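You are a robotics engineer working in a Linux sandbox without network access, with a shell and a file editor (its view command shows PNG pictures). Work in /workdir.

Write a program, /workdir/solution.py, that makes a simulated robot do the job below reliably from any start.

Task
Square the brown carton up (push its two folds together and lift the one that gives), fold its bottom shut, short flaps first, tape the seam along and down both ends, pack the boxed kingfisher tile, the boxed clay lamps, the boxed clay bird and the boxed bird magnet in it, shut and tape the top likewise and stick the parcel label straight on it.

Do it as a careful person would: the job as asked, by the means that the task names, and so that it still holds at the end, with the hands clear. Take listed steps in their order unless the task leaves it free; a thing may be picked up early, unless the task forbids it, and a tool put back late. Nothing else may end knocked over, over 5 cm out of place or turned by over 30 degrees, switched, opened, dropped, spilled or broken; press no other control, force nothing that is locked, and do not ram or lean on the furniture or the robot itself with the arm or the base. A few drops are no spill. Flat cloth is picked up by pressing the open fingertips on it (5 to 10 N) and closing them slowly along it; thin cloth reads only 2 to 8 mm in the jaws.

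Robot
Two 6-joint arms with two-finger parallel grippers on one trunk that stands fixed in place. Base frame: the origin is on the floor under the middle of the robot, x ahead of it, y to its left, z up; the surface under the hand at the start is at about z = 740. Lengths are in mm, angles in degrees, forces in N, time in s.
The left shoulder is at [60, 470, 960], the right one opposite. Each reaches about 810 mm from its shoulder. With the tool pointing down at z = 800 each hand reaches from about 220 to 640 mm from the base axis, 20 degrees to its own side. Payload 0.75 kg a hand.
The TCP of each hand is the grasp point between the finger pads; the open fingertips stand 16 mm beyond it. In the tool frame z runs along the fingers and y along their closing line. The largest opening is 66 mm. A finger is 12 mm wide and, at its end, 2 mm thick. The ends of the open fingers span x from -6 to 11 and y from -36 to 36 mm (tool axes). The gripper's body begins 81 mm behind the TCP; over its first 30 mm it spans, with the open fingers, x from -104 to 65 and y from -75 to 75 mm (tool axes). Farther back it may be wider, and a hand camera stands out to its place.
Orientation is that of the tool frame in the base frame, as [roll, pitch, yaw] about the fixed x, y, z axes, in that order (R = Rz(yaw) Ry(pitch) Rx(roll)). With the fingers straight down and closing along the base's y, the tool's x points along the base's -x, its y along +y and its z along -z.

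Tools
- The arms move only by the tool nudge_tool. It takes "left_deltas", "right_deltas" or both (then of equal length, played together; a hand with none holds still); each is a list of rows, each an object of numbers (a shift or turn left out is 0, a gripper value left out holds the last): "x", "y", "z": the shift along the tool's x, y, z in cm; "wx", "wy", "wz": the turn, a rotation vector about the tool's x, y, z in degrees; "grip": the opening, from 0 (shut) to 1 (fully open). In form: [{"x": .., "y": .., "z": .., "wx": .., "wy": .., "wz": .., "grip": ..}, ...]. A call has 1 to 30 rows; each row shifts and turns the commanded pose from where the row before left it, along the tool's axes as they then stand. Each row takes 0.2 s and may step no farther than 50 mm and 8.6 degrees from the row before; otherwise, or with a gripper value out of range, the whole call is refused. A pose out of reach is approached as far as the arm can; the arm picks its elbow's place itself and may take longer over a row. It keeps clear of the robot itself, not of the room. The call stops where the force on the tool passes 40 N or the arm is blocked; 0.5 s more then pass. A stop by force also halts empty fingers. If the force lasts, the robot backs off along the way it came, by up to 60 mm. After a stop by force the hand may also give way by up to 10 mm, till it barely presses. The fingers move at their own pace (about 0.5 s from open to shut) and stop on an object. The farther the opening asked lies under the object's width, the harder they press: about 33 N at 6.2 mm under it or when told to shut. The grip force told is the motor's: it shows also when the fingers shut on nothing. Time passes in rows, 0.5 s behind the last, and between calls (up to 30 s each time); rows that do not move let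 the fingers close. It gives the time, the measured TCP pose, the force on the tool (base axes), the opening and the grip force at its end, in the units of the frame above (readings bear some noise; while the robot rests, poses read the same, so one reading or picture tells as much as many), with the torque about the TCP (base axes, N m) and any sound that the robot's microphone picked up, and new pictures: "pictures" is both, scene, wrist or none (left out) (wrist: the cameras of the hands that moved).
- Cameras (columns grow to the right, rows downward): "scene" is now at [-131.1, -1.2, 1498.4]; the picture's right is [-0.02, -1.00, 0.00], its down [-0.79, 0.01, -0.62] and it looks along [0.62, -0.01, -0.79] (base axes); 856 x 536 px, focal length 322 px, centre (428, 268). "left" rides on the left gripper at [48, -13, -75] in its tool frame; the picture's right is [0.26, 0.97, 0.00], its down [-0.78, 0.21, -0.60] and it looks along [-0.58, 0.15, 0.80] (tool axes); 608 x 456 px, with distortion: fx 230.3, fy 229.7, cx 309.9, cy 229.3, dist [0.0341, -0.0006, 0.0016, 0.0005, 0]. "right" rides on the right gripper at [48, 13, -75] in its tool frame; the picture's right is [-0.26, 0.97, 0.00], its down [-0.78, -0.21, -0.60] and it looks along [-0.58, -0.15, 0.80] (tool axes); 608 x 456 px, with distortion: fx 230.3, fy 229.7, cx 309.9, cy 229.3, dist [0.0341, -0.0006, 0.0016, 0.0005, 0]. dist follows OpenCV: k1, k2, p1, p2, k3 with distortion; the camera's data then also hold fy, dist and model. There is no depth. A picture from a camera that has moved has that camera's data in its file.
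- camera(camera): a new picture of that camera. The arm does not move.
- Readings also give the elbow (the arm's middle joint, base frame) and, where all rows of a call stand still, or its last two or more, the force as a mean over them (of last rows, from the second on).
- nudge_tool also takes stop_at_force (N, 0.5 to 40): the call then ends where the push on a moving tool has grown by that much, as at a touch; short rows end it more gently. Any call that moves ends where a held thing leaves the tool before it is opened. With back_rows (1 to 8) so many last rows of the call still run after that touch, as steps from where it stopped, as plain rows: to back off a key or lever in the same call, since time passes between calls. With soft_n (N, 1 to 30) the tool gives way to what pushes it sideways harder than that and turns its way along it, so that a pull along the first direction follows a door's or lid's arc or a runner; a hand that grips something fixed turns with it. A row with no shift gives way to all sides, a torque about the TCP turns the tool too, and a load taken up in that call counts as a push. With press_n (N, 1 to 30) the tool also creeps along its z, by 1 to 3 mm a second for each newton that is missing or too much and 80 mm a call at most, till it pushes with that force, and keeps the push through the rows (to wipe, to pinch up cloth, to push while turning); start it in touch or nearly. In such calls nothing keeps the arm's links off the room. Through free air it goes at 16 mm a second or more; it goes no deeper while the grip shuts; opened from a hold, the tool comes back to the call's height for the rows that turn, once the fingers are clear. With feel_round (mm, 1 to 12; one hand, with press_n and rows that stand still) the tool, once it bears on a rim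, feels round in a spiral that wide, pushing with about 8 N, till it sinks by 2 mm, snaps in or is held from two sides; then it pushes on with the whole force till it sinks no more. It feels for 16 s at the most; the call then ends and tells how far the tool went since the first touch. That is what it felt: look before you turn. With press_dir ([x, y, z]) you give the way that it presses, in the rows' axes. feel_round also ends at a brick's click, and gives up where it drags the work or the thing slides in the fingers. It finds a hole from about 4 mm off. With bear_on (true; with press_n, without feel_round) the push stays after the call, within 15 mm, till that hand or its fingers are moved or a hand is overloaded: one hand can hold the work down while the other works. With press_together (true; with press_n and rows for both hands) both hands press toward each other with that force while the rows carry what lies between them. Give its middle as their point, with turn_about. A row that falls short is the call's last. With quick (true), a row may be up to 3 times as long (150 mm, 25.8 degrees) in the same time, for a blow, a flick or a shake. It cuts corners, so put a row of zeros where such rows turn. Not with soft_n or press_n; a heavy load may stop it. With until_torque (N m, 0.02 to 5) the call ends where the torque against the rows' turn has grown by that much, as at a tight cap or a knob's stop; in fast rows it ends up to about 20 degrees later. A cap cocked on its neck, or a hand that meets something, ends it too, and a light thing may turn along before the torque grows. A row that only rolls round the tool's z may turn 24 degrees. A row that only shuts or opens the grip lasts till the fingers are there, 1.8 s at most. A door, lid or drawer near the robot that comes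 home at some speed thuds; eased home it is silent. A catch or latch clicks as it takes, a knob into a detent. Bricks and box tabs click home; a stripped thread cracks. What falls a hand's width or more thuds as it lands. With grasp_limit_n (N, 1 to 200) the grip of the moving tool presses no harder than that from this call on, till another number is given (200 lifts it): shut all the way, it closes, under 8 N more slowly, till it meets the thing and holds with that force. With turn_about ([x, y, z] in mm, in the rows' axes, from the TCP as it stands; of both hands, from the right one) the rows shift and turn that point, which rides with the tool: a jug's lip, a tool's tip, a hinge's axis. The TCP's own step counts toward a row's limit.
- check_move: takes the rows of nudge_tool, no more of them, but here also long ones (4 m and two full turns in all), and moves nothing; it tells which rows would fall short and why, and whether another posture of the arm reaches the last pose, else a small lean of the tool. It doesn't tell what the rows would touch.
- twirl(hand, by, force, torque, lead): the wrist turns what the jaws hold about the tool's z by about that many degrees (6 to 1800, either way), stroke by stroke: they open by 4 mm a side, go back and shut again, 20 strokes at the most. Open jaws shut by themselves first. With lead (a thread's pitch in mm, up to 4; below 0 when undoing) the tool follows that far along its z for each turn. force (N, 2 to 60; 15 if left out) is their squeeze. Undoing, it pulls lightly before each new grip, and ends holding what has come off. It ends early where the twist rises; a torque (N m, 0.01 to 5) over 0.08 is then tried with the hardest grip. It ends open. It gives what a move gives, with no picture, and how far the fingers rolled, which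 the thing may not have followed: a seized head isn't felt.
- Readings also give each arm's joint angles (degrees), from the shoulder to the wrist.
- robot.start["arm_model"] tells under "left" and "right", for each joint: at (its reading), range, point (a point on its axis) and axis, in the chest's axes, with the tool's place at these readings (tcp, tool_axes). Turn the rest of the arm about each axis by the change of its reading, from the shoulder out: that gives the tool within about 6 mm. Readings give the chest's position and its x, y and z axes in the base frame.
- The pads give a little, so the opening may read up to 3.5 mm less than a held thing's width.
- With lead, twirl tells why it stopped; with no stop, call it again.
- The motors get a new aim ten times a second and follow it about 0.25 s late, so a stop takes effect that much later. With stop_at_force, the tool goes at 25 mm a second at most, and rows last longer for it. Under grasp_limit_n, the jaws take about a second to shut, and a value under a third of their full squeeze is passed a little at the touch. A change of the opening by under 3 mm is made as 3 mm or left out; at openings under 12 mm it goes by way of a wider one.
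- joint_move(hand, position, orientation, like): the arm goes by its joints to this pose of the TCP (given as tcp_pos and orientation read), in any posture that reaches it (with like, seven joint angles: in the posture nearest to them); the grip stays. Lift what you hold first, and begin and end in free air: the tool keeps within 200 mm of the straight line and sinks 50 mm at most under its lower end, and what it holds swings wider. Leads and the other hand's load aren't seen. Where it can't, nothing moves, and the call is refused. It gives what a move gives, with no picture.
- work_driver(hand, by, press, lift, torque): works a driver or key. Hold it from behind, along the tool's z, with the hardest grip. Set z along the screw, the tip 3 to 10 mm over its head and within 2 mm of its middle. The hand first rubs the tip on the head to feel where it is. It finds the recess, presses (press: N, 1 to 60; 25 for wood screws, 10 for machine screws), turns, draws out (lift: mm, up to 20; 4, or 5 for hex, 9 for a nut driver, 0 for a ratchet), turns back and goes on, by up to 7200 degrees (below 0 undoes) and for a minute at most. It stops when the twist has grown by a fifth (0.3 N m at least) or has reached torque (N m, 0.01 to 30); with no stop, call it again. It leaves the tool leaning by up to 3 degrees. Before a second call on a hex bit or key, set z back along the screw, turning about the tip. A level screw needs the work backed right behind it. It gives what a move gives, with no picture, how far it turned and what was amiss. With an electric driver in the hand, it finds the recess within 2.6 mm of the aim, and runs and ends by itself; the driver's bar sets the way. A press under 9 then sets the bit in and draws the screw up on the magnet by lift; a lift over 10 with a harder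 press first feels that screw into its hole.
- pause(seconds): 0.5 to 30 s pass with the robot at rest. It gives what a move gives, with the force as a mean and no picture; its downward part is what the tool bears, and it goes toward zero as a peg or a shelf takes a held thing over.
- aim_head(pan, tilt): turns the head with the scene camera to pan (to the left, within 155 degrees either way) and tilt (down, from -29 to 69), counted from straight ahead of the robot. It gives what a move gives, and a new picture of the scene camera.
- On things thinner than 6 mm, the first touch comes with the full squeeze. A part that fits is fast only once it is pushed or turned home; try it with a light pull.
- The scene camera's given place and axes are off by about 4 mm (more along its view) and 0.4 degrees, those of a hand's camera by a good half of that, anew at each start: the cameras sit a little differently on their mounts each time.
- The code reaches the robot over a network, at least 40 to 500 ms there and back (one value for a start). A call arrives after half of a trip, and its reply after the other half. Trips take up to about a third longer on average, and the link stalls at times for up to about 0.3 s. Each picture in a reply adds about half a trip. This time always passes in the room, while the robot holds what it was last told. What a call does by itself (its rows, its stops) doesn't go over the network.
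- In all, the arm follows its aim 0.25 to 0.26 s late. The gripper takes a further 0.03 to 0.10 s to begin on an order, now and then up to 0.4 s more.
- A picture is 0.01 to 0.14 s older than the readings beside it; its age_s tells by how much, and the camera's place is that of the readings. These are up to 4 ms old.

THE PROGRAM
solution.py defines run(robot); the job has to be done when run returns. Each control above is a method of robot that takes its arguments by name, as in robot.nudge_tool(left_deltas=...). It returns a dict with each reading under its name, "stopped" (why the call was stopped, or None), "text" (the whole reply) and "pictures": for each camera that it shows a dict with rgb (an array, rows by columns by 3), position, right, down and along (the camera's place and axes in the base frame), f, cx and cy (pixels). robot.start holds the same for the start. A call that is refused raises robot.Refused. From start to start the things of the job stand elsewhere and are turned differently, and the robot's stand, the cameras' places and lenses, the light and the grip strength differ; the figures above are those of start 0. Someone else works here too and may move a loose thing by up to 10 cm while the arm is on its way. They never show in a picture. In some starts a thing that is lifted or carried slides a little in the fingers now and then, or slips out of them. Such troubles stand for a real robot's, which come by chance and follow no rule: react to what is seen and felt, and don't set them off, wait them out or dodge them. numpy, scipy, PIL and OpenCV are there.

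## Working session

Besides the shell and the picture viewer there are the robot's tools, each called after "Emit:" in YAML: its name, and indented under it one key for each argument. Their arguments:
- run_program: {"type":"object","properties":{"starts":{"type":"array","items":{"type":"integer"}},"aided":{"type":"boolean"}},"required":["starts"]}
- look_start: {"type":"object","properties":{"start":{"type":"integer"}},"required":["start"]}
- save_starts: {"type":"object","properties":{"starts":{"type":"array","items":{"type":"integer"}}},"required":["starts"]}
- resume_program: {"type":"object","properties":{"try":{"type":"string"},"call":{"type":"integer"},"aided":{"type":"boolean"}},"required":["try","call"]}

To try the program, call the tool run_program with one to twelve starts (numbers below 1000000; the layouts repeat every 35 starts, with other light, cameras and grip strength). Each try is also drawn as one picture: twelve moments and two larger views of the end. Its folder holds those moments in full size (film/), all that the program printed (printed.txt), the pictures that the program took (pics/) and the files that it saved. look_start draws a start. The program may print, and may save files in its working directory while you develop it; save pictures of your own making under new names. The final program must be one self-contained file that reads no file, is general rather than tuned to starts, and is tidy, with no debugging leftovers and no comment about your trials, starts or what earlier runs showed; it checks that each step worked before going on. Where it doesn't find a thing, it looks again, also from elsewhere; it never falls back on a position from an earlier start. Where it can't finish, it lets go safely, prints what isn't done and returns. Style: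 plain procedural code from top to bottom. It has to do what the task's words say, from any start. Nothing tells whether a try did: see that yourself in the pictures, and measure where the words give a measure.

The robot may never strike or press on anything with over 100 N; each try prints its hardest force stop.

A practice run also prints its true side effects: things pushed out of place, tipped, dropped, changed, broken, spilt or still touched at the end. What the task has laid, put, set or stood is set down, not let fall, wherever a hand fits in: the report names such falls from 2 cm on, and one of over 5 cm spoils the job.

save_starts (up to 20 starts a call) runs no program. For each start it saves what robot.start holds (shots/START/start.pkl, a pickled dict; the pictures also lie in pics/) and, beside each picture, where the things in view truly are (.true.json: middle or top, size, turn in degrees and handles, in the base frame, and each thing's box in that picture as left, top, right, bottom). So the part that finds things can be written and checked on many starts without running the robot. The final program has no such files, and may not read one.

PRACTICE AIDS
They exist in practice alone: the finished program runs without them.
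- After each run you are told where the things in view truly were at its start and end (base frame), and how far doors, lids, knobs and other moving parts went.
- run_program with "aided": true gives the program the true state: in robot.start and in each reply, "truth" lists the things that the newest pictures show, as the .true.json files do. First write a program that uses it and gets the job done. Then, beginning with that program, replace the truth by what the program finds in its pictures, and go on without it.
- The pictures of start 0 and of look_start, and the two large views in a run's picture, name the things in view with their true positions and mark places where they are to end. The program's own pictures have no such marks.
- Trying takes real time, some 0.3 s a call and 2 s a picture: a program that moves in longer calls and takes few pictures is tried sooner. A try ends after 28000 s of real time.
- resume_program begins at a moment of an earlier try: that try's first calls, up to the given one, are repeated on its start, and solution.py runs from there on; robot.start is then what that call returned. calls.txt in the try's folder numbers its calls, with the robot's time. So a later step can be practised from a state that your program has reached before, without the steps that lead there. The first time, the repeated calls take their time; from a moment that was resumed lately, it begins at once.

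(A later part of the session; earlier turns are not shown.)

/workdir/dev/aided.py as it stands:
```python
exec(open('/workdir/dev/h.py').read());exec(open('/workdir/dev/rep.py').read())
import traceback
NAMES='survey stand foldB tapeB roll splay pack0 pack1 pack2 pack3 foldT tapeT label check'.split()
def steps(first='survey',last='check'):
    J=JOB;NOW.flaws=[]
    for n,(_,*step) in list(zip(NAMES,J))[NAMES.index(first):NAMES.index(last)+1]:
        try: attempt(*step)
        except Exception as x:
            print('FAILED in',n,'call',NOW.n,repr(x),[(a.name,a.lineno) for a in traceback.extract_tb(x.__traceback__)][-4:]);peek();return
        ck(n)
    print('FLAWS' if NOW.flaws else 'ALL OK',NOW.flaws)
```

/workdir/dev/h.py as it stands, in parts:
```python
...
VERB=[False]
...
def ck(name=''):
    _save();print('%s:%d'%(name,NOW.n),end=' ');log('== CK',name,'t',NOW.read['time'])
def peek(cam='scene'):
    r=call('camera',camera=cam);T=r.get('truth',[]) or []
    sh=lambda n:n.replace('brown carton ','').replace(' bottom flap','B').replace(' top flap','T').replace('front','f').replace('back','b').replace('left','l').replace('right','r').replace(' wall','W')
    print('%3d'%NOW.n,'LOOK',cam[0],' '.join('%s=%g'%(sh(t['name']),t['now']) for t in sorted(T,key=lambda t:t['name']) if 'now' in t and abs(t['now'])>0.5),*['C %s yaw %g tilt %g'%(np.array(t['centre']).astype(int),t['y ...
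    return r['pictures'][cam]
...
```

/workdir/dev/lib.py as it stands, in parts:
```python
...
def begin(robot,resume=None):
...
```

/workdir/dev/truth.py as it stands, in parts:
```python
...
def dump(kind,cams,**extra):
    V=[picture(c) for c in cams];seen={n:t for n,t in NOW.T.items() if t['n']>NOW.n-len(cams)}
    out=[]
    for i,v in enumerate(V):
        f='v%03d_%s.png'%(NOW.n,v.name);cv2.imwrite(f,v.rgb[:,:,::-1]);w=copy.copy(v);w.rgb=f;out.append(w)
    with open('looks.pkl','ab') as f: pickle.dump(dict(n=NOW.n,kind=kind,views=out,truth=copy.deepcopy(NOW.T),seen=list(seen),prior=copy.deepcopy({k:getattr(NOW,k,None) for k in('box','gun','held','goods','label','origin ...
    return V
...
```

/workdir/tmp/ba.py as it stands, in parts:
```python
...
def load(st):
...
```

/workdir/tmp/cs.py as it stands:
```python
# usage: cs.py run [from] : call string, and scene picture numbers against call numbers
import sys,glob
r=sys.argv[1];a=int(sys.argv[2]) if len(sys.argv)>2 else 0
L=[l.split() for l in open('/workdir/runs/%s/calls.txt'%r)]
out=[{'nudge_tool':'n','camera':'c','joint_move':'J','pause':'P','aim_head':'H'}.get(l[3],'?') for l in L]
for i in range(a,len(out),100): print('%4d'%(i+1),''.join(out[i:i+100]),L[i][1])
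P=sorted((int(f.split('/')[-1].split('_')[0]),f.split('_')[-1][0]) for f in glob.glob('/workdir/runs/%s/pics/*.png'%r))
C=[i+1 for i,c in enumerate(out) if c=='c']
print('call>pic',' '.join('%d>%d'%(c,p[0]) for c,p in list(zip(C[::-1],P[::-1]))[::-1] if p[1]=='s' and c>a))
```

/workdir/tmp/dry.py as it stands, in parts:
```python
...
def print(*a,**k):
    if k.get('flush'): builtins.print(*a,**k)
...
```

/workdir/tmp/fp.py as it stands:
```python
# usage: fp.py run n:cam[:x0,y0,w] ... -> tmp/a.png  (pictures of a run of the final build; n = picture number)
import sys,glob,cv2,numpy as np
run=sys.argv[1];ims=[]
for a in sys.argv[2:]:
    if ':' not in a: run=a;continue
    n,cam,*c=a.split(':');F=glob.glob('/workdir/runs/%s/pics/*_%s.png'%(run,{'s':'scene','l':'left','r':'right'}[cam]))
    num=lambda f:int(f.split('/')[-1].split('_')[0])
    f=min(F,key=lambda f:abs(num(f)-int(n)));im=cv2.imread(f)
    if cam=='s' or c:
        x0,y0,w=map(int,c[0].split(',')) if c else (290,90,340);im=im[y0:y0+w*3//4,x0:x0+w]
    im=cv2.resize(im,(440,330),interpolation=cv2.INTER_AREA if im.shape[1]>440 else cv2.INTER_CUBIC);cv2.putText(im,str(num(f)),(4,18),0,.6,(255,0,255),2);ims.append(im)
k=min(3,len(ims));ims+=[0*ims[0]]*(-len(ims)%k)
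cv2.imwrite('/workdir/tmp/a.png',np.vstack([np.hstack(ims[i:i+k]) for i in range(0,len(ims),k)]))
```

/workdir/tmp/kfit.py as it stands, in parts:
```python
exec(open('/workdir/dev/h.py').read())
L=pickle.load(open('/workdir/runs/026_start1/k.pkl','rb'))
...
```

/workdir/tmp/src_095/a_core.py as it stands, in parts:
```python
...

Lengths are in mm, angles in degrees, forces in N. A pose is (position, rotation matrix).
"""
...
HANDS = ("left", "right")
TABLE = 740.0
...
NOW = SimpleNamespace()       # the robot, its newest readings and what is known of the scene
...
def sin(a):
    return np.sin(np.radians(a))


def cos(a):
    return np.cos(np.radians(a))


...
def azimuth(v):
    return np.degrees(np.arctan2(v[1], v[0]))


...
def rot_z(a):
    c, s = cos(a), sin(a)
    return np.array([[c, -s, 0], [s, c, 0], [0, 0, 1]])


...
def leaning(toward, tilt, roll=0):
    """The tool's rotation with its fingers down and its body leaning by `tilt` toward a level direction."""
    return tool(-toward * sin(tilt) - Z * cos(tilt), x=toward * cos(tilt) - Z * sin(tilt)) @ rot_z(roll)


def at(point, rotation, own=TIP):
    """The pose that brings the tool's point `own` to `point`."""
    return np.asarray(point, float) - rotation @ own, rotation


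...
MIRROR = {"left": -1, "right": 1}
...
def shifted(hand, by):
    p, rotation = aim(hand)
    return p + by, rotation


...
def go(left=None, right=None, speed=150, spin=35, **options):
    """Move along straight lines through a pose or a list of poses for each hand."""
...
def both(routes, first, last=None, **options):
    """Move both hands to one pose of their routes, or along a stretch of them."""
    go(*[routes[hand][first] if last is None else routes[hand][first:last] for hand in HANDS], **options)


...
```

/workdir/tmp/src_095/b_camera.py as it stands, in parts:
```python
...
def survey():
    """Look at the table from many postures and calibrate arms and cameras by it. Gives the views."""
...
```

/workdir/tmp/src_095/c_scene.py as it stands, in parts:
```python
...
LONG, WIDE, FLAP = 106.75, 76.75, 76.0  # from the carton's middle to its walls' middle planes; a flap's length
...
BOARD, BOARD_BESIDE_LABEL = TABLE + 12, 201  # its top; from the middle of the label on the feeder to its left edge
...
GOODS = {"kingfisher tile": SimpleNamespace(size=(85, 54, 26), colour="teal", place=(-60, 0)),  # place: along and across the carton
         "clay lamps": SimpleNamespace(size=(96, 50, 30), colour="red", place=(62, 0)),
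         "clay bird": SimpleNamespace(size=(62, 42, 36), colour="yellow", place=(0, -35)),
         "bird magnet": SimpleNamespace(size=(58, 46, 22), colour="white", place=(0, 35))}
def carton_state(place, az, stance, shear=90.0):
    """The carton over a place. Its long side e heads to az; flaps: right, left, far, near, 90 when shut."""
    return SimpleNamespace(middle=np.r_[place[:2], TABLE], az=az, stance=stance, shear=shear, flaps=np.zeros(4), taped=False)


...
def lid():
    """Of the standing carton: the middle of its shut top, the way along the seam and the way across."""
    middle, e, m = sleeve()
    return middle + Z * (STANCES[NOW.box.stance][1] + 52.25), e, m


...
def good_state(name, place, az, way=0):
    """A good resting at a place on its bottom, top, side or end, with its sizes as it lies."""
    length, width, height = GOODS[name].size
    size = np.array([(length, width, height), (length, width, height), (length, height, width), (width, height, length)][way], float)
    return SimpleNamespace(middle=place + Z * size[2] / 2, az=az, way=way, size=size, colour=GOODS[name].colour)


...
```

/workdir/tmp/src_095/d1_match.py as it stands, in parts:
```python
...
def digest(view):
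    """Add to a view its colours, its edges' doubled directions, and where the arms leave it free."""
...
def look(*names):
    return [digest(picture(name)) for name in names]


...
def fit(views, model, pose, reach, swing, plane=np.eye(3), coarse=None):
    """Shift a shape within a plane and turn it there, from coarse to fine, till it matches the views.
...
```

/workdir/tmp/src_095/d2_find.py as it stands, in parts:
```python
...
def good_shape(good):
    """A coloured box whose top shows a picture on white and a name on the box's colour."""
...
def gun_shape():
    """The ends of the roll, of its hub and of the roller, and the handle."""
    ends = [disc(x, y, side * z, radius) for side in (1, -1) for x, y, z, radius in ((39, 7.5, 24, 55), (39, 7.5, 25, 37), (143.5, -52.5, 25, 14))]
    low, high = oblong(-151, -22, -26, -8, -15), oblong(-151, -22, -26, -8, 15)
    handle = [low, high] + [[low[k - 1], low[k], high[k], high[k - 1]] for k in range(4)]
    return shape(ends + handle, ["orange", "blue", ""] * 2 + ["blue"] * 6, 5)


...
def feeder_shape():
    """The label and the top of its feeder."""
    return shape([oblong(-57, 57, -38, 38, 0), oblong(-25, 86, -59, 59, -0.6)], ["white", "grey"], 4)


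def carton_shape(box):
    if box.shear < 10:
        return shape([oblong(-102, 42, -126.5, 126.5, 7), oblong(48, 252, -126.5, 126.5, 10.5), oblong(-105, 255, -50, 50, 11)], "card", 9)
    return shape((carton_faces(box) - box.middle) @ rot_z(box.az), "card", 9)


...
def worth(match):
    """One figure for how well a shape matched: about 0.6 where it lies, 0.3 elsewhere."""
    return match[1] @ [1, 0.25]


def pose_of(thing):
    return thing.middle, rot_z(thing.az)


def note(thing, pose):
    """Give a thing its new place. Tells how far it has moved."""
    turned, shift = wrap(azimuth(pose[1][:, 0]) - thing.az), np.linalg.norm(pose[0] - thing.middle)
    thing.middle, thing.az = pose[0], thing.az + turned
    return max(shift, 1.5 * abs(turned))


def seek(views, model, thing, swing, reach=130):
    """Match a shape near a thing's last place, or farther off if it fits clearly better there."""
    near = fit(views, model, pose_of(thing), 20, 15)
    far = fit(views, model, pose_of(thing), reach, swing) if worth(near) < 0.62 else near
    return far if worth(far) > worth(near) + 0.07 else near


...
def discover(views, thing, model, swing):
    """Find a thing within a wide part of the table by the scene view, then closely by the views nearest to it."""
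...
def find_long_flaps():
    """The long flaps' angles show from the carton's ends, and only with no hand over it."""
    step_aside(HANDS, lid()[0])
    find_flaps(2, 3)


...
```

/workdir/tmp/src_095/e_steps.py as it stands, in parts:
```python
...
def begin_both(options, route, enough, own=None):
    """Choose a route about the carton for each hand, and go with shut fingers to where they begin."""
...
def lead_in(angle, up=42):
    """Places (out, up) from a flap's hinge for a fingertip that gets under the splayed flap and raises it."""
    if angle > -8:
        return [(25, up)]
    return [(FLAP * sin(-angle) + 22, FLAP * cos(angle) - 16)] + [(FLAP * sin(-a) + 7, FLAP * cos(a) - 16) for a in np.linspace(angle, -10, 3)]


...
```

View /workdir/tmp/a.png

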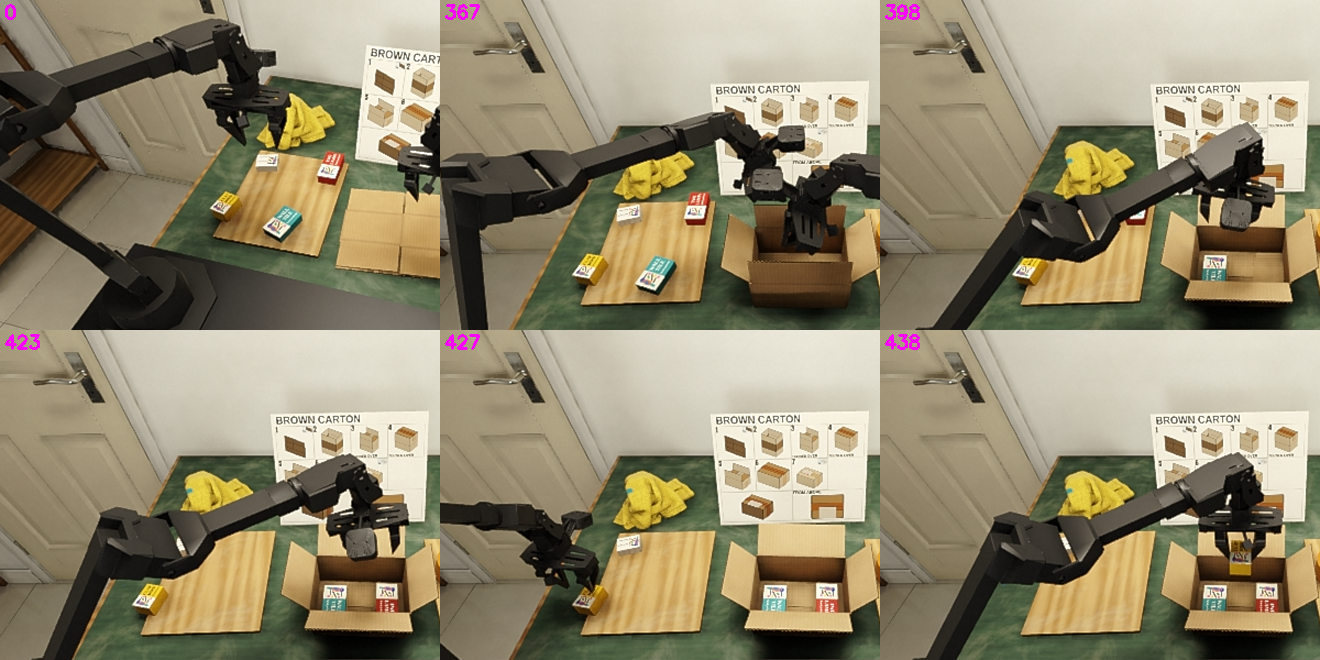

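```bash
cd /workdir && cat > tmp/fv.py <<'E'
# helper: views from the pictures of a final-build run (uncalibrated)
import json,glob,sys
exec(open('/workdir/dev/h.py').read())
def report(*a):pass
def log(*a):pass
def fview(run,n,cam):
    f=glob.glob('/workdir/runs/%s/pics/%03d_%s.png'%(run,n,cam))[0];d=json.load(open(f[:-3]+'json'))
    u,_,v=np.linalg.svd(np.column_stack([d['right'],d['down'],d['along']]))
    return digest(SimpleNamespace(name=cam,rgb=cv2.imread(f)[:,:,::-1].copy(),focal=np.array([d['f'],d.get('fy',d['f'])]),middle=np.array([d['cx'],d['cy']]),lens=np.array(d.get('dist',np.zeros(5)),float),eye=np.array(d['position'],float),axes=u@v,arms={}))
E
cat > tmp/m1030.py <<'E'
exec(open('/workdir/tmp/fv.py').read())
r='095_start1030';V=[fview(r,33,'scene')]
box=carton_state([450,100],-90,'sleeve',2);m=fit(V,carton_shape(box),pose_of(box),240,30);print(m[0][0],worth(m));x,y=m[0][0][:2]
for name in GOODS:
    g=good_state(name,np.array([x,y+290,BOARD]),0);m=fit(V,good_shape(g),pose_of(g),240,180);print(name,m[0][0],azimuth(m[0][1][:,0]),m[1].round(2)*100,worth(m))
note(g,m[0])
t=fit(V,good_shape(g),(np.array([543,462,g.middle[2]]),rot_z(106)),20,15);print('true',t[0][0],t[1]*100,worth(t))
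V=[fview(r,451,'scene'),fview(r,452,'left')]
m=seek(V,good_shape(g),g,180);print(m[0][0],m[1]*100,worth(m))
t=fit(V,good_shape(g),(np.array([543,462,g.middle[2]]),rot_z(106)),20,15);print('true',t[0][0],t[1]*100,worth(t))
E
python tmp/m1030.py; ls shots | tr '\n' ' '; ls shots/0 shots/0/pics 2>/dev/null; ls runs/*/looks.pkl | wc -l
```

```text
[407.2  97.4 740. ] 0.7612667372414802
kingfisher tile [347.2 339.8 765. ] -18.445335004619132 [60. 49.] 0.7186270857578513
clay lamps [558.8 280.5 767. ] 1.4617306503220862 [57. 66.] 0.7382666514652882
clay bird [358.9 496.1 770. ] -11.830679203208414 [57. 39.] 0.6639988425861811
bird magnet [539.6 282.8 763. ] 93.15296326235156 [50. 35.] 0.5841033495846866
true [538.5 461.  763. ] [42.8 48.6] 0.5498037214270861
[669.2 205.9 763. ] [24.3 90.2] 0.468179455213398
true [552.5 465.  763. ] [22.  40.2] 0.3204216938772205
0 1 10 11 12 13 14 15 16 17 18 19 2 20 21 22 23 24 25 26 27 28 29 3 30 31 32 33 34 4 5 6 7 8 9 shots/0:
pics
start.pkl

shots/0/pics:
000_left.json
000_left.png
000_left.true.json
000_right.json
000_right.png
000_right.true.json
000_scene.json
000_scene.png
000_scene.true.json
94
```

```bash
cd /workdir && cat > tmp/gr.py <<'E'
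import json,glob,numpy as np
R=[]
for s in range(35):
    T={}
    for f in glob.glob('/workdir/shots/%d/pics/*.true.json'%s):
        d=json.load(open(f));d=d if isinstance(d,list) else d.get('things',d)
        for t in d: T[t['name']]=t
    if s==0: print(list(T))
    c=np.array(T['brown carton']['centre'])
    R+=[np.r_[np.array(t['centre'])[:2]-c[:2],s] for n,t in T.items() if n.startswith('boxed')]
R=np.array(R);print(R.min(0),R.max(0));print(R[np.argsort(-R[:,0])[:12]].round())
E
python tmp/gr.py; grep -h "find_good" runs/0[89]*/log.txt | sed 's/.*w \([0-9.]*\) (\([0-9.]*\)).* \([a-z]*\) err.*/\2 \1 \3/' | sort | head -12; grep -h "find_all.*magnet" runs/0[789]*/log.txt | sed 's/.*w \([0-9.]*\) (\([0-9.]*\)).* \([a-z]*\) err.*/\2 \1 \3/' | sort | head
```

```text
['brown carton', 'boxed kingfisher tile', 'brown carton inside', 'boxed clay lamps', 'boxed clay bird', 'boxed bird magnet', 'parcel label', 'brown carton back bottom flap', 'brown carton front bottom flap', 'brown carton left bottom flap', 'brown carton back wall', 'order ware board', 'brown carton left wall', 'brown carton left top flap', 'brown carton front top flap', 'brown carton back top flap']
0.34 0.53 lamps
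0.35 0.54 lamps
0.37 0.49 magnet
0.40 0.47 bird
0.41 0.53 magnet
0.41 0.54 lamps
0.41 0.54 magnet
0.43 0.56 lamps
0.43 0.57 lamps
0.43 0.58 tile
0.44 0.49 bird
0.44 0.54 bird
0.12 0.29 magnet
0.14 0.33 magnet
0.15 0.33 magnet
0.16 0.30 magnet
0.30 0.43 magnet
0.31 0.43 magnet
0.32 0.41 magnet
0.37 0.50 magnet
0.38 0.52 magnet
0.39 0.53 magnetTraceback (most recent call last):
  File "/workdir/tmp/gr.py", line 9, in <module>
    c=np.array(T['brown carton']['centre'])
               ~^^^^^^^^^^^^^^^^
KeyError: 'brown carton'
```

```bash
cd /workdir && python tmp/cs.py 095_start1024 500; sed -n 508,532p runs/095_start1024/calls.txt | tr '\n' ';'; ls runs/095_start1024/film; python tmp/fp.py 095_start1024 540:s 541:r 554:s 555:l 556:r 566:s
```

```text
 501 cnncccnnnnnnccnnnnnnnJnnPncccnnnnJJnJncccnnnnnncccncccnnnnnccnccnccnccnnnnnncccncccnnnnnccnccnccnccn 823.1
 601 nnnnncccncccnnnnnccnccnccnccnnn 1000.0
call>pic 504>531 513>540 527>554 539>566 548>575 552>579 560>587 563>590 566>593 569>596 577>604 581>608 589>616 592>619 595>622 598>625 606>633 610>637 618>645 621>648 624>651 627>654
508 832.3 s nudge_tool;509 834.2 s nudge_tool;510 838.4 s nudge_tool;511 839.8 s nudge_tool;512 841.4 s nudge_tool;513 841.5 s camera;514 841.6 s camera;515 844.2 s nudge_tool;516 845.2 s nudge_tool;517 846.4 s nudge_tool;518 848.8 s nudge_tool;519 855.5 s nudge_tool;520 856.6 s nudge_tool;521 858.6 s nudge_tool;522 859.9 s joint_move;523 861.7 s nudge_tool;524 863.4 s nudge_tool;525 866.0 s pause;526 866.9 s nudge_tool;527 867.0 s camera;528 867.2 s camera;529 867.3 s camera;530 869.7 s nudge_tool;531 870.7 s nudge_tool;532 873.3 s nudge_tool;00_0s.png
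01_218s.png
02_433s.png
03_575s.png
04_673s.png
05_778s.png
06_841s.png
07_939s.png
08_967s.png
09_995s.png
10_1029s.png
11_1055s.png
```

View /workdir/tmp/a.png

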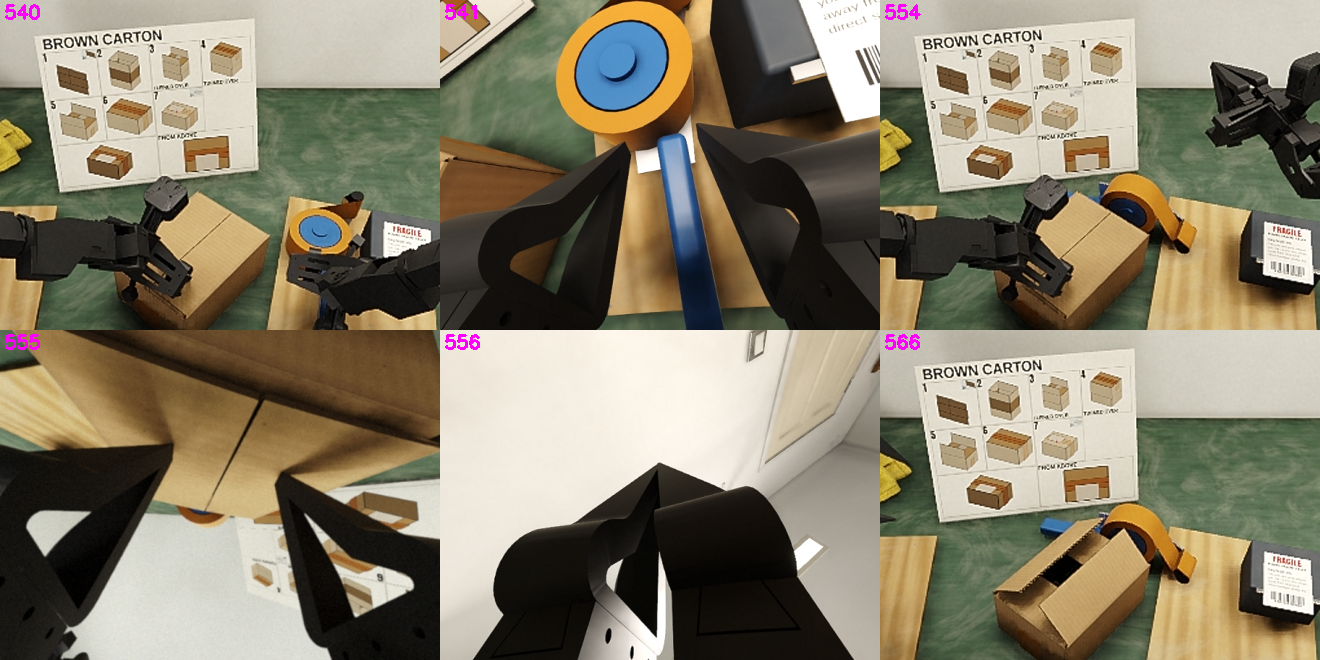

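```bash
cd /workdir && cat > tmp/gt.py <<'E'
import glob,re,numpy as np
for f in sorted(glob.glob('/workdir/runs/0[89]*_start1[0-9][0-9][0-9]/calls.txt')):
    L=[l.split() for l in open(f)];s=''.join({'nudge_tool':'n','camera':'c','joint_move':'J','pause':'P','aim_head':'H'}.get(l[3],'?') for l in L);t=np.array([float(l[1]) for l in L])
    for m in re.finditer('ccn{5,11}JnnPnccc(nnPnccc)*',s):
        d=np.diff(t[m.start()+1:m.end()]);k=s[m.start()+2:m.end()]
        if f.split('/')[3][-4:] in('1024','1009','1025','1026','1010') or d[k.index('P')-1]>1.3: print(f.split('/')[3],m.start(),' '.join('%s%.1f'%(a if a!='n' else '',b) for a,b in zip(k,d) if a!='c'))
E
python tmp/gt.py | head -40; grep -h -B3 -A3 "gun has left" runs/*/log.txt | cut -c1-150 | head -50; grep -l "gun has left" runs/*/log.txt; grep -h -i "STOPPED" runs/085_start94/printed.txt
```

```text
089_start1009 175 3.0 1.3 1.4 2.6 6.8 1.5 2.2 J1.6 2.0 1.2 P2.9 1.2 3.0 1.2 P2.8 1.3
089_start1009 537 3.0 1.2 1.5 2.6 6.8 1.5 2.2 J1.5 2.1 1.2 P2.8 1.3 3.1 1.2 P2.9 1.2 2.8 1.2 P2.8 1.2
089_start1009 756 3.0 1.2 1.5 2.6 6.9 1.4 2.3 J1.5 2.0 1.2 P2.9 1.2
089_start1010 139 2.6 1.2 2.4 6.6 1.1 2.0 J1.3 1.7 1.0 P2.6 0.9
089_start1010 485 2.6 1.0 1.0 1.1 2.4 6.7 1.2 2.0 J1.2 1.8 1.0 P2.5 1.0
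090_start1016 168 3.0 1.4 2.6 6.8 1.4 2.2 J1.5 2.0 1.7 P2.8 1.2
095_start1024 168 2.6 1.0 0.9 1.2 2.4 6.6 1.1 2.0 J1.3 1.8 0.9 P2.6 1.0
095_start1024 512 2.6 1.0 1.2 2.4 6.7 1.1 2.0 J1.3 1.8 1.7 P2.6 0.9
095_start1025 165 3.1 1.3 1.3 1.4 2.7 6.9 1.6 2.2 J1.6 2.0 1.3 P2.9 1.2
095_start1025 362 3.1 1.3 1.4 2.7 6.9 1.5 2.2 J1.6 2.1 1.3 P2.8 1.3
095_start1025 708 3.1 1.3 1.4 2.7 6.9 1.4 2.3 J1.6 2.1 1.2 P2.9 1.2
095_start1026 144 2.7 1.1 1.3 2.4 6.7 1.2 2.1 J1.3 1.9 1.0 P2.7 1.0
095_start1026 497 2.7 1.1 1.2 2.5 6.6 1.3 2.0 J1.4 1.9 1.0 P2.7 1.0
095_start1027 147 3.1 1.5 1.6 2.7 7.0 1.5 2.3 J1.7 2.1 1.3 P3.0 1.3
095_start1027 703 4.3 1.4 1.5 2.7 7.0 1.5 2.3 J1.7 2.1 1.9 P2.9 1.3
095_start1029 155 3.3 1.6 2.0 2.8 7.0 1.8 2.3 J1.9 2.3 1.5 P3.1 1.5
095_start1029 503 3.3 1.4 1.6 2.9 7.0 1.7 2.5 J1.8 2.2 1.4 P3.2 1.4
095_start1033 144 3.0 1.4 2.6 6.9 1.4 2.2 J1.5 1.9 1.3 P2.7 1.2
survey:28 stand:116 foldB:141 177 STOPPED stopped in row 9 (right hand): the held thing left the tool; the commanded pose is now the measured one
177 MISHAP a move was stopped: stopped in row 9 (right hand): the held thing left the tool; the commanded pose is now the measured one [('tape_seam', 698), ('take_gun', 552)]
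204 STOPPED stopped in row 8 (right hand): the held thing left the tool; the commanded pose is now the measured one
204 MISHAP a move was stopped: stopped in row 8 (right hand): the held thing left the tool; the commanded pose is now the measured one [('tape_seam', 698), ('take_gun', 552)]
```

```bash
cd /workdir && for f in runs/08[1-8]_*/log.txt; do echo $(echo $f | cut -d/ -f2) $(grep -h "held gun" $f | sed 's/^ *\([0-9]*\) held gun w \([0-9.]*\) pitch \([-0-9]*\).*grip \[ *\([-0-9]*\)\.[0-9]* *[-0-9.]* *\([-0-9]*\).*/\3:\4,\5/' ); done | cut -c1-200 | head -34; sed -i "s/    c=np.array(T\['brown carton'\]/    if 'brown carton' not in T: continue\n&/" tmp/gr.py; python tmp/gr.py | tail -13
```

```text
081_start100
081_start102 6:-32,-9 6:-32,-9 6:-32,-7 6:-33,-8 6:-29,-7 9:-30,-8 9:-32,-8 7:-35,-11 47:-39,-12
081_start103
081_start110 -1:-33,-1 -1:-30,-1 -1:-31,-2 -1:-32,-2 -1:-33,-2 50:-44,-7 0:-34,-4 0:-32,-3 2:-33,-2 2:-34,-4 1:-33,-3 47:-47,-8
081_start117 -7:-39,4 -8:-37,2 -6:-37,3 -7:-38,2 -5:-35,3 49:-54,-6 -7:-37,5 -8:-36,4 -5:-36,5 -5:-39,6 -4:-34,6 50:-55,-1
081_start75 -2:-33,-2 -3:-35,-2 -2:-35,-2 -1:-34,-4 -2:-33,-1 49:-47,-10 -3:-33,-2 -4:-33,-0 -1:-38,-2 -0:-37,-3 -1:-38,-1 48:-53,-9
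081_start87 -7:-35,-1 -7:-33,0 -6:-35,1 -6:-35,-0 -6:-33,-0 55:-53,0 -1:-34,-6 -1:-33,-4 0:-35,-5 -0:-36,-5 0:-33,-4 48:-52,-9
081_start94 -4:-38,-0 -4:-36,0 -1:-38,0 -1:-38,-0 -2:-38,-0 52:-53,-1 -0:-34,-4 -0:-33,-1 2:-38,-1 2:-43,-0 3:-40,-1 48:-52,-7 -3:-35,-4 -3:-34,-1 1:-40,-2 2:-44,-1 2:-40,-4 47:-54,-9 3:-34,-4 3:-34,-
082_start94 -3:-35,-4 -3:-34,-2 2:-40,-2 4:-45,-3 4:-46,-3 4:-46,-4 47:-58,-7
083_start94 -3:-35,-4 -3:-34,-2 2:-41,-3 4:-46,-2 4:-49,-4 5:-48,-4 48:-62,-9
084_start94 -3:-35,-4 -3:-35,-2 1:-39,-2 3:-45,-2
085_start100 2:-33,-2 2:-30,-2 3:-31,-2 2:-32,-4 2:-33,-1 49:-41,-8 0:-32,0 0:-31,1 1:-35,0 2:-35,-1 1:-37,-0
085_start102 23:-33,-11 3:-31,-9 3:-29,-8 5:-30,-8 4:-32,-9 3:-33,-10 47:-39,-11 5:-32,-7 5:-29,-6 6:-31,-6 6:-32,-7 6:-35,-6 46:-43,-10
085_start103 -4:-35,-4 -4:-32,-2 -3:-33,-3 -4:-34,-3 -3:-34,-2 48:-46,-9 -5:-36,-4 -5:-34,-2 -5:-37,-3 -5:-38,-3 -6:-38,-3 49:-49,-12
085_start107 -5:-35,-2 -6:-33,-0 -5:-33,-0 -5:-35,-2 -4:-36,-1 47:-50,-11 -4:-35,-4 -5:-34,-1 -2:-35,-1 -4:-37,-2 -4:-37,-3 46:-53,-12
085_start115 -5:-36,-1 -5:-36,-0 -4:-35,0 -2:-37,-1 -1:-38,0 48:-52,-10 -5:-36,-2 -5:-32,-1 -1:-37,-1 -2:-38,-1 -3:-38,-2 -0:-40,-3 -0:-37,-1 46:-53,-9 -3:-37,-2 -3:-34,-0 -2:-37,-0 -0:-39,-2 -0:-38,-
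085_start121 -1:-33,-6 -0:-31,-4 0:-30,-5 1:-33,-3 1:-33,-3 48:-45,-9 -1:-33,-6 -0:-32,-4 1:-32,-5 4:-34,-4 4:-35,-4 47:-48,-9
085_start126 -2:-33,-2 -2:-32,-1 -1:-34,-1 -2:-34,0 -2:-31,-2 47:-44,-13 -0:-34,-2 0:-34,-2 1:-35,-2 1:-36,-1 1:-33,-1 47:-45,-15
085_start94 -2:-36,-4 -2:-35,-3 -2:-35,-3 47:-47,-5 10:-35,-5 2:-34,-5 2:-34,-3 3:-34,-3
086_start100 3:-31,-2 2:-29,-2 5:-31,-2 5:-32,-4 5:-32,-5 51:-37,-4 0:-33,-2 0:-30,-1 3:-34,-1 2:-42,-2 2:-41,-1 7:-45,-3 7:-45,-2 47:-56,-10
086_start115
086_start128 -5:-39,-3 -5:-35,-1 -5:-37,-1 -5:-38,-3 -5:-39,-1 48:-50,-10 -3:-39,-2 -3:-38,-1 -3:-38,-2 -3:-39,-3 -4:-37,-4 48:-52,-10
086_start131 2:-35,-5 1:-34,-5 4:-40,-8 7:-41,-9 7:-43,-6 45:-53,-15 -1:-32,-4 -1:-34,-4 2:-34,-5 4:-36,-5 3:-34,-4 46:-50,-11
086_start140 -0:-32,-6 1:-33,-4 3:-33,-4 2:-35,-6 2:-33,-6 47:-45,-13 -8:-36,-2 -8:-33,-0 -5:-37,-0 -6:-39,-2 -3:-40,-3 46:-56,-10
086_start144 -6:-39,-2 -7:-39,-2 -7:-37,-2 -6:-38,-4 -8:-35,3 46:-53,-10 -8:-37,-4 -9:-38,-3 -8:-39,-3 -3:-41,-4 -7:-40,-0 45:-58,-10
086_start153 -6:-37,-0 -6:-34,0 -5:-34,0 -5:-36,-0 -5:-35,-0 49:-51,-6 -4:-35,-0 -4:-33,1 -1:-35,1 -2:-37,0 -1:-37,2 50:-50,-5
086_start94 1:-37,-4 1:-34,-3 4:-36,-2 4:-36,-3 3:-36,-5 48:-47,-6 5:-35,-4 5:-33,-3 8:-38,-3 7:-38,1 56:-65,-5 -9:-40,1 -9:-38,3 -7:-43,3 -7:-44,3 -8:-45,3 -8:-44,2 -7:-45,2 61:-69,-4 60:-68,-1 58:-6
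087_start115 -4:-38,-3 -5:-36,-1 -3:-40,-0 -3:-38,-1 -3:-39,-1 -3:-41,-3 -3:-39,-2 47:-52,-10 -5:-37,-3 -5:-35,-1 -3:-38,-1 -1:-39,-2 -1:-39,-1 46:-53,-10
087_start145 -1:-34,-4 -0:-33,-3 0:-33,-3 0:-34,-4 0:-35,-4 48:-47,-10 1:-34,-4 1:-34,-3 2:-35,-4 2:-35,-4 3:-35,-5 48:-48,-11
087_start152 -2:-36,2 -2:-31,2 -2:-30,3 -2:-31,2 -2:-30,2 50:-46,-4 -3:-36,1 -4:-33,2 -3:-33,3 -2:-40,4 -2:-33,3 48:-51,-3
087_start161
087_start164 -1:-34,-2 -1:-31,-1 0:-34,-2 2:-38,-3 2:-39,-4 48:-48,-9 -6:-36,-0 -6:-33,1 -3:-37,1 -4:-38,0 -3:-37,0 49:-52,-6
087_start166 5:-30,-5 5:-30,-5 6:-29,-6 7:-31,-6 6:-30,-5 47:-43,-10 0:-30,-2 0:-31,-1 2:-30,-2 3:-32,-2 4:-35,-1 52:-48,-3
087_start170 -7:-40,-1 -9:-37,-0 -8:-37,-1 -7:-37,-3 -8:-34,-0 48:-53,-10 -6:-37,-2 -7:-36,-1 -6:-38,-1 -6:-39,-2 -7:-38,-2 47:-52,-10
[-153.  140.    0.] [171. 433.  34.]
[[171. 340.  18.]
 [166. 223.   4.]
 [159. 190.  19.]
 [153. 184.  15.]
 [150. 258.  25.]
 [143. 338.  28.]
 [142. 192.  30.]
 [141. 332.  32.]
 [141. 170.  32.]
 [137. 156.   5.]
 [134. 274.  21.]
 [133. 367.  15.]]
```

```bash
cd /workdir && cat runs/092_start1012/printed.txt | cut -c1-300; grep -n "flaps\|MISHAP\|CK\|anew" runs/092_start1012/log.txt | cut -c1-190; python tmp/cs.py 090_start1012 440 | cut -c1-220 | sed -n '1p;$p'; python tmp/cs.py 095_start1047 420 | cut -c1-260; ls runs | tail -20 | tr '\n' ' '
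```

```text
measured [86.  86.  43.5 10.5]
 34 LOOK s bT=11.8 fT=44.5 lT=88.7 lW=88 rB=89.8 rT=86.9 rW=88 C [464  17 792] yaw -88 tilt 90
seen:34 189 STOPPED stopped in row 15 (right hand): the force on the tool passed its limit at 40 N (the readings are from after the stop); the commanded pose is now the m

189 MISHAP a move was stopped: stopped in row 15 (right hand): the force on the tool passed its limit at 40 N (the readings are from after the stop); the commanded pose is now the measured one [('within_reach', 318), ('fold_long_flaps', 304)]
tapeT:369 label:413 check:419 ALL OK []
4: 33    flaps [86.  86.  43.5 10.5] bT=12 fT=44 lT=89 lW=88 rB=90 rT=87
5: 34 == CK seen t 884.2
33:179    flaps [90.  90.  49.5 13.5] bT=10 fT=49 lB=90 lT=89 lW=88 rB=90 rT=87
35:189 MISHAP a move was stopped: stopped in row 15 (right hand): the force on the tool passed its limit at 40 N (the readings are from after the stop); the commanded pose is now the measure
36:198 find_carton_anew upright sh90 w 0.58 (0.38) at [362  18] -88 moved [5 6] 5 carton err [ 4.6 -4.1] 0.2 tilt 90
37:198    flaps [90.  90.  48.  10.5] bT=12 fT=49 lB=90 lT=89 lW=88 rB=90 rT=87
40:215    flaps [90.  90.  48.  43.5] bT=47 fT=49 lB=90 lT=89 lW=89 rT=88
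69:369 == CK tapeT t 1415.5
73:413 == CK label t 1481.7
75:419 == CK check t 1489.6
 441 nnccnnnnncccnnnnnnnnccncccnnnPncccncccnnnPnncccnncccnnnnnncccncccnncccnnnnnnccnnnnnnnJnnPncccnnPnccc 751.9
call>pic 
 421 ccnnccnnnnnnnnncccnnnnnnnnccnnccnnnnnnnnnnnncccnnnnnnccnnccnnnnnnnncccnnnnnnnnccncccnnnPncccncccnnnP 851.5
 521 nnncccncccnnnnnnnnJJncccncccncccncccncccnnnnnncccnnnnnncccnnnnnncccnnn 1059.3
call>pic 425>457 436>468 447>479 451>483 465>497 474>506 478>510 488>520 499>531 502>534 510>542 514>546 524>556 528>560 542>574 546>578 550>582 554>586 558>590 567>599 576>608 585>617
090_start1020 090_start1021 090_start1022 090_start1023 091_start1012 092_start1012 093_start1012 094_start1012 095_start1024 095_start1025 095_start1026 095_start1027 095_start1028 095_start1029 095_start1030 095_start1031 095_start1032 095_start1033 095_start1034 095_start1047 
```

```bash
cd /workdir && cat runs/092_start1012/solution.py; cat dev/pic.py; python tmp/fp.py 095_start1047 542:s 543:l 544:r 556:s 557:l 558:r
```

```text
exec(open('/workdir/dev/aided.py').read())
def run(robot):
    begin(robot)
    go(shifted("left",Z*90),shifted("right",Z*90))
    views=[digest(v) for v in survey()]
    x,y=NOW.origin=np.array([454,88.])
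    NOW.box=carton_state([400,15],-90,'upright');NOW.box.flaps[:]=86,86,48,48
    NOW.edge_height,NOW.gun_place,NOW.goods=None,None,{}
    NOW.packed={n:good_state(n,np.array([400,15,TABLE]),0) for n in GOODS}
    NOW.gun=SimpleNamespace(middle=np.array([x,y-350,BOARD+29]),az=0);NOW.label=SimpleNamespace(middle=np.array([x,y-480,BOARD+75]),az=0)
    def find_all(): discover(views,NOW.gun,gun_shape(),45);discover(views,NOW.label,feeder_shape(),45)
    find_all()
    NOW.board=NOW.label.middle+rot_z(NOW.label.az)@Y*BOARD_BESIDE_LABEL,rot_z(NOW.label.az)
    find_long_flaps();print('measured',NOW.box.flaps);peek();ck('seen')
    NOW.box.flaps[2:]=48
    steps('tapeT')
# usage: pic.py run n:cam[:crop] ...   -> tmp/a.png (dumped views nearest to call n)
import sys,glob,cv2,numpy as np
run=sys.argv[1];ims=[]
for a in sys.argv[2:]:
    if ':' not in a: run=a;continue
    n,cam,*c=a.split(':');F=glob.glob('/workdir/runs/%s/v*_%s.png'%(run,{'s':'scene','l':'left','r':'right'}[cam]))
    f=min(F,key=lambda f:abs(int(f.split('/v')[-1].split('_')[0])-int(n)));im=cv2.imread(f)
    if cam=='s':
        x0,y0,w=map(int,c[0].split(',')) if c else (210,100,440);im=im[y0:y0+w*3//4,x0:x0+w]
    im=cv2.resize(im,(440,330),interpolation=cv2.INTER_AREA if im.shape[1]>440 else cv2.INTER_CUBIC);cv2.putText(im,f.split('/')[-1][1:4],(4,18),0,.6,(255,0,255),2);ims.append(im)
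k=min(3,len(ims));ims+=[0*ims[0]]*(-len(ims)%k)
cv2.imwrite('/workdir/tmp/a.png',np.vstack([np.hstack(ims[i:i+k]) for i in range(0,len(ims),k)]))
```

View /workdir/tmp/a.png

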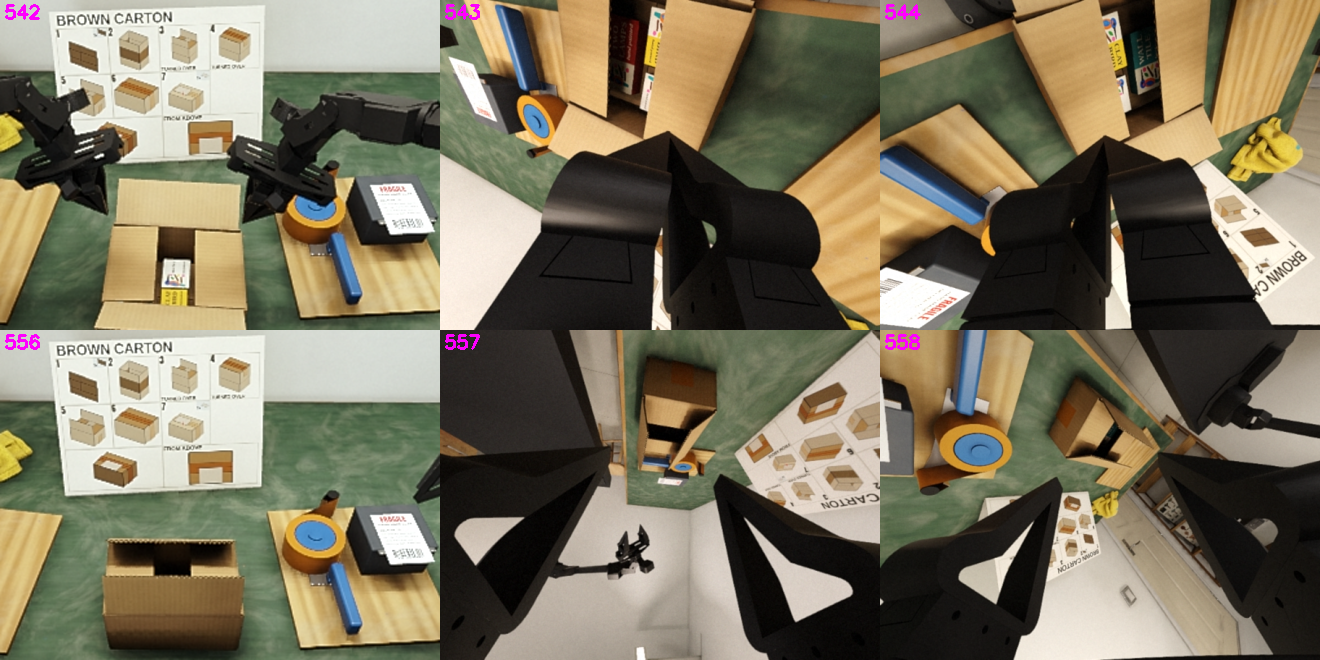

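```bash
cd /workdir && cat > dev/longs.py <<'E'
def longs():
    def route(hand, option):
        (top, e, m), lead = lid(), lead_in(min(NOW.box.flaps[2:]), 67)
        side, out = e * MIRROR[hand], -m * MIRROR[hand]
        arc = [(a, np.interp(a, [0, 16, 60], [67, 66, 48])) for a in np.r_[np.linspace(0, 94, 7), 70, 50, 30]]
        places = [(lead[0][0], 105)] + lead + [(5 * cos(a) - r * sin(a), r * cos(a) + 5 * sin(a)) for a, r in arc] + [(0, 105)]
        return [at(top - e * 20 - side * 3 + out * (WIDE + x) + Z * (z - 1.75), leaning(rot_z(option[0]) @ side, option[1])) for x, z in places]
    return begin_both([(0, 43), (10, 43), (-10, 43), (0, 50), (20, 45), (-20, 45)], route, 15)
E
cat > solution.py <<'E'
exec(open('/workdir/dev/aided.py').read());exec(open('/workdir/dev/longs.py').read())
def run(robot):
    begin(robot)
    go(shifted("left",Z*60),shifted("right",Z*60))
    views=[digest(v) for v in survey()]
    x,y=NOW.origin=np.array([454,88.])
    NOW.box=carton_state([360,0],-90,'upright');NOW.box.flaps[:]=86,86,-42,-42
    NOW.edge_height,NOW.gun_place,NOW.goods=None,None,{}
    NOW.packed={n:good_state(n,np.array([400,15,TABLE]),0) for n in GOODS}
    NOW.gun=SimpleNamespace(middle=np.array([x,y-350,BOARD+29]),az=0);NOW.label=SimpleNamespace(middle=np.array([x,y-480,BOARD+75]),az=0)
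    def find_all(): discover(views,NOW.gun,gun_shape(),45);discover(views,NOW.label,feeder_shape(),45)
    find_all()
    NOW.board=NOW.label.middle+rot_z(NOW.label.az)@Y*BOARD_BESIDE_LABEL,rot_z(NOW.label.az)
    find_long_flaps();print('measured',NOW.box.flaps);peek();ck('seen')
    routes=longs();print(NOW.box.middle,NOW.box.az);peek();VERB[0]=True
    both(routes,1,speed=120);both(routes,2,-9,speed=60);peek()
    for k in range(-9,-4):
        both(routes,k,speed=60);peek()
    dump('x',look('scene',*HANDS))
E
```

```text
(no output)
```

Emit:
resume_program:
  try: "095_start1047"
  call: 512
  aided: true

```text
start 1047: the program ran to its end; ended at 1113 s after 56 calls; force stops 0; side effects: sh carton back top is still touched; sh carton front top is still touched; picture: runs/096_start1047/film.png
truly, at the start (base frame, mm): brown carton middle [454.0, 88.0, 742.0], turned -97.0 degrees; boxed kingfisher tile middle [595.0, 258.0, 765.0], turned -110.0 degrees; brown carton inside top [410.0, 94.0, 818.0], turned -97.0 degrees; boxed clay lamps middle [595.0, 420.0, 767.0], turned -29.0 degrees; boxed clay bird middle [480.0, 435.0, 770.0], turned -140.0 degrees; boxed bird magnet middle [345.0, 452.0, 763.0], turned -25.0 degrees; parcel label middle [486.0, -397.0, 827.0], turned -86.0 degrees; brown carton back bottom flap middle [348.0, -50.0, 751.0], turned to 0.0 degrees (shut 90.0, open 0.0); brown carton back wall middle [436.0, -60.0, 751.0], turned to 178.0 degrees (shut 90.0, open 0.0); brown carton front bottom flap middle [366.0, 99.0, 742.0], turned to 0.0 degrees (shut 90.0, open 0.0); brown carton back top flap middle [524.0, -71.0, 751.0], turned to 0.0 degrees (shut 90.0, open 0.0); brown carton left bottom flap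 middle [373.0, 129.0, 748.0], turned to 0.0 degrees (shut 90.0, open 0.0); brown carton left wall middle [458.0, 118.0, 748.0], turned to 2.0 degrees (shut 90.0, open 0.0); order ware board middle [476.0, 389.0, 746.0], turned -98.0 degrees; blue tape gun middle [472.0, -265.0, 781.0], turned 4.0 degrees; brown carton front top flap middle [542.0, 78.0, 742.0], turned to 0.0 degrees (shut 90.0, open 0.0)
truly, at the end (base frame, mm): brown carton middle [437.0, 4.0, 792.0], turned -93.0 degrees; parcel label middle [486.0, -397.0, 827.0], turned -86.0 degrees; brown carton back top flap middle [322.0, 5.0, 843.0], turned to 90.3 degrees (shut 90.0, open 0.0); brown carton front top flap middle [399.0, 6.0, 843.0], turned to 90.3 degrees (shut 90.0, open 0.0); brown carton left top flap middle [365.0, 74.0, 839.0], turned to 90.0 degrees (shut 90.0, open 0.0); brown carton back wall middle [284.0, 7.0, 792.0], turned to 92.3 degrees (shut 90.0, open 0.0); brown carton right top flap middle [355.0, -63.0, 839.0], turned to 90.0 degrees (shut 90.0, open 0.0); brown carton right wall middle [355.0, -101.0, 792.0], turned to 87.7 degrees (shut 90.0, open 0.0); blue tape gun middle [475.0, -265.0, 781.0], turned 3.0 degrees; packing ware board middle [477.0, -331.0, 746.0], turned -86.0 degrees; order ware board middle [475.0, 389.0, 746.0], turned -98.0 degrees; carton leaflet middle [792.0, 34.0, 873.0], turned -86.0 degrees; label feeder middle [512.0, -395.0, 789.0], turned -86.0 degrees
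truly, parts that move: brown carton back bottom flap turns from 90 (shut) to 0 (open) degrees: 0 at the start, -1.6 to 90.3 on the way, 90.1 at the end; brown carton back wall turns from 90 (shut) to 0 (open) degrees: 178 at the start, 45 to 178 on the way, 92.3 at the end; brown carton front bottom flap turns from 90 (shut) to 0 (open) degrees: 0 at the start, 0 to 90.3 on the way, 90 at the end; brown carton back top flap turns from 90 (shut) to 0 (open) degrees: 0 at the start, -106.8 to 90.3 on the way, 90.3 at the end; brown carton left bottom flap turns from 90 (shut) to 0 (open) degrees: 0 at the start, -0.8 to 146.2 on the way, 89.7 at the end; brown carton left wall turns from 90 (shut) to 0 (open) degrees: 2 at the start, 2 to 135 on the way, 87.7 at the end; brown carton front top flap turns from 90 (shut) to 0 (open) degrees: 0 at the start, -100.5 to 90.3 on the way, 90.3 at the end; brown carton left top flap turns from 90 (shut) to 0 (open) degrees: 0 at the start, -79.6 to 146.6 on the way, 90 at the end
measured [ 86.  86. -51. -60.]
 34 LOOK s bT=-60.2 lT=88.9 lW=87.5 rT=86.9 rW=87.5 C [428  -1 792] yaw -94 tilt 90
seen:34 [355.5  -1.5 740. ] -93.7851602144201
 40 LOOK s bT=-60.2 bW=92.5 fB=90 fT=-56.4 lB=89.8 lT=88.9 lW=87.5 rT=86.9 rW=87.5 C [428  -1 792] yaw -94 tilt 90
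 41 l tip [519.7   4.3 863.9] miss [-1.2 -0.3 -0.9] F [ 1.1 -0.6  1.6] g 0.0 | r tip [190.3  32.8 863.7] miss [-2.5  0.5 -1.1] F [-1.4  0.8  2.3] g 0.0
 42 l tip [422.9  11.8 907. ] miss [ 2.6  0.5 -0.6] F [ 6.6 -4.1 -0.7] g 0.0 | r tip [289.3  27.5 907.4] miss [-4.1  1.8 -0.2] F [-5.3 -3.3  1. ] g 0.0
 43 LOOK s bT=18.6 bW=92.3 fT=22.9 lB=89.8 lT=88.8 lW=87.7 rT=87.5 rW=87.7 C [437   4 792] yaw -93 tilt 90
 44 l tip [410.   12.3 899.4] miss [3.5 0.1 3. ] F [ 6.2 -3.4  0.8] g 0.0 | r tip [305.3  25.8 896.7] miss [-1.9  1.1  0.4] F [-4.3 -3.7  2.2] g 0.0
 45 LOOK s bT=33.5 bW=92.3 fT=34.4 lB=89.8 lT=88.8 lW=87.7 rT=88.2 rW=87.7 C [437   4 792] yaw -93 tilt 90
 46 l tip [401.8  12.6 889.2] miss [ 4.1 -0.2  6.5] F [ 5.9 -2.7  3. ] g 0.0 | r tip [314.3  26.6 884.9] miss [-1.7  2.4  2.1] F [-5.5 -4.7  4.3] g 0.0
 47 LOOK s bT=46.6 bW=92.3 fT=48.1 lB=89.8 lT=88.8 lW=87.7 rT=88.5 rW=87.7 C [437   4 792] yaw -93 tilt 90
 48 l tip [398.   12.5 877.4] miss [ 5.1 -0.6  8.1] F [ 3.2 -0.3  6.1] g 0.0 | r tip [316.4  27.6 874.2] miss [-4.3  3.7  5. ] F [-5.  -3.7  6.7] g 0.0
 49 LOOK s bT=60.5 bW=92.3 fT=61.4 lB=89.8 lT=88.9 lW=87.7 rT=88.9 rW=87.7 C [437   4 792] yaw -93 tilt 90
 50 l tip [392.   13.2 864. ] miss [ 4.7 -0.2  6.7] F [ 2.1 -0.2  6.1] g 0.0 | r tip [324.6  26.8 864.1] miss [-1.7  3.4  6.7] F [-4.2 -3.3  6.7] g 0.0
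 51 LOOK s bT=78.1 bW=92.3 fT=78.3 lB=89.7 lT=89.4 lW=87.7 rT=89.4 rW=87.7 C [437   4 792] yaw -93 tilt 90
 52 l tip [391.   13.4 853.4] miss [ 5.9 -0.2  9. ] F [2.5 2.2 8.7] g 0.0 | r tip [326.7  27.7 855.2] miss [-1.9  4.4 10.8] F [-4.4 -5.9 10.4] g 0.0
 53 LOOK s bT=90.3 bW=92.3 fT=90.3 lB=89.7 lT=90 lW=87.7 rT=90 rW=87.7 C [437   4 792] yaw -93 tilt 90
```

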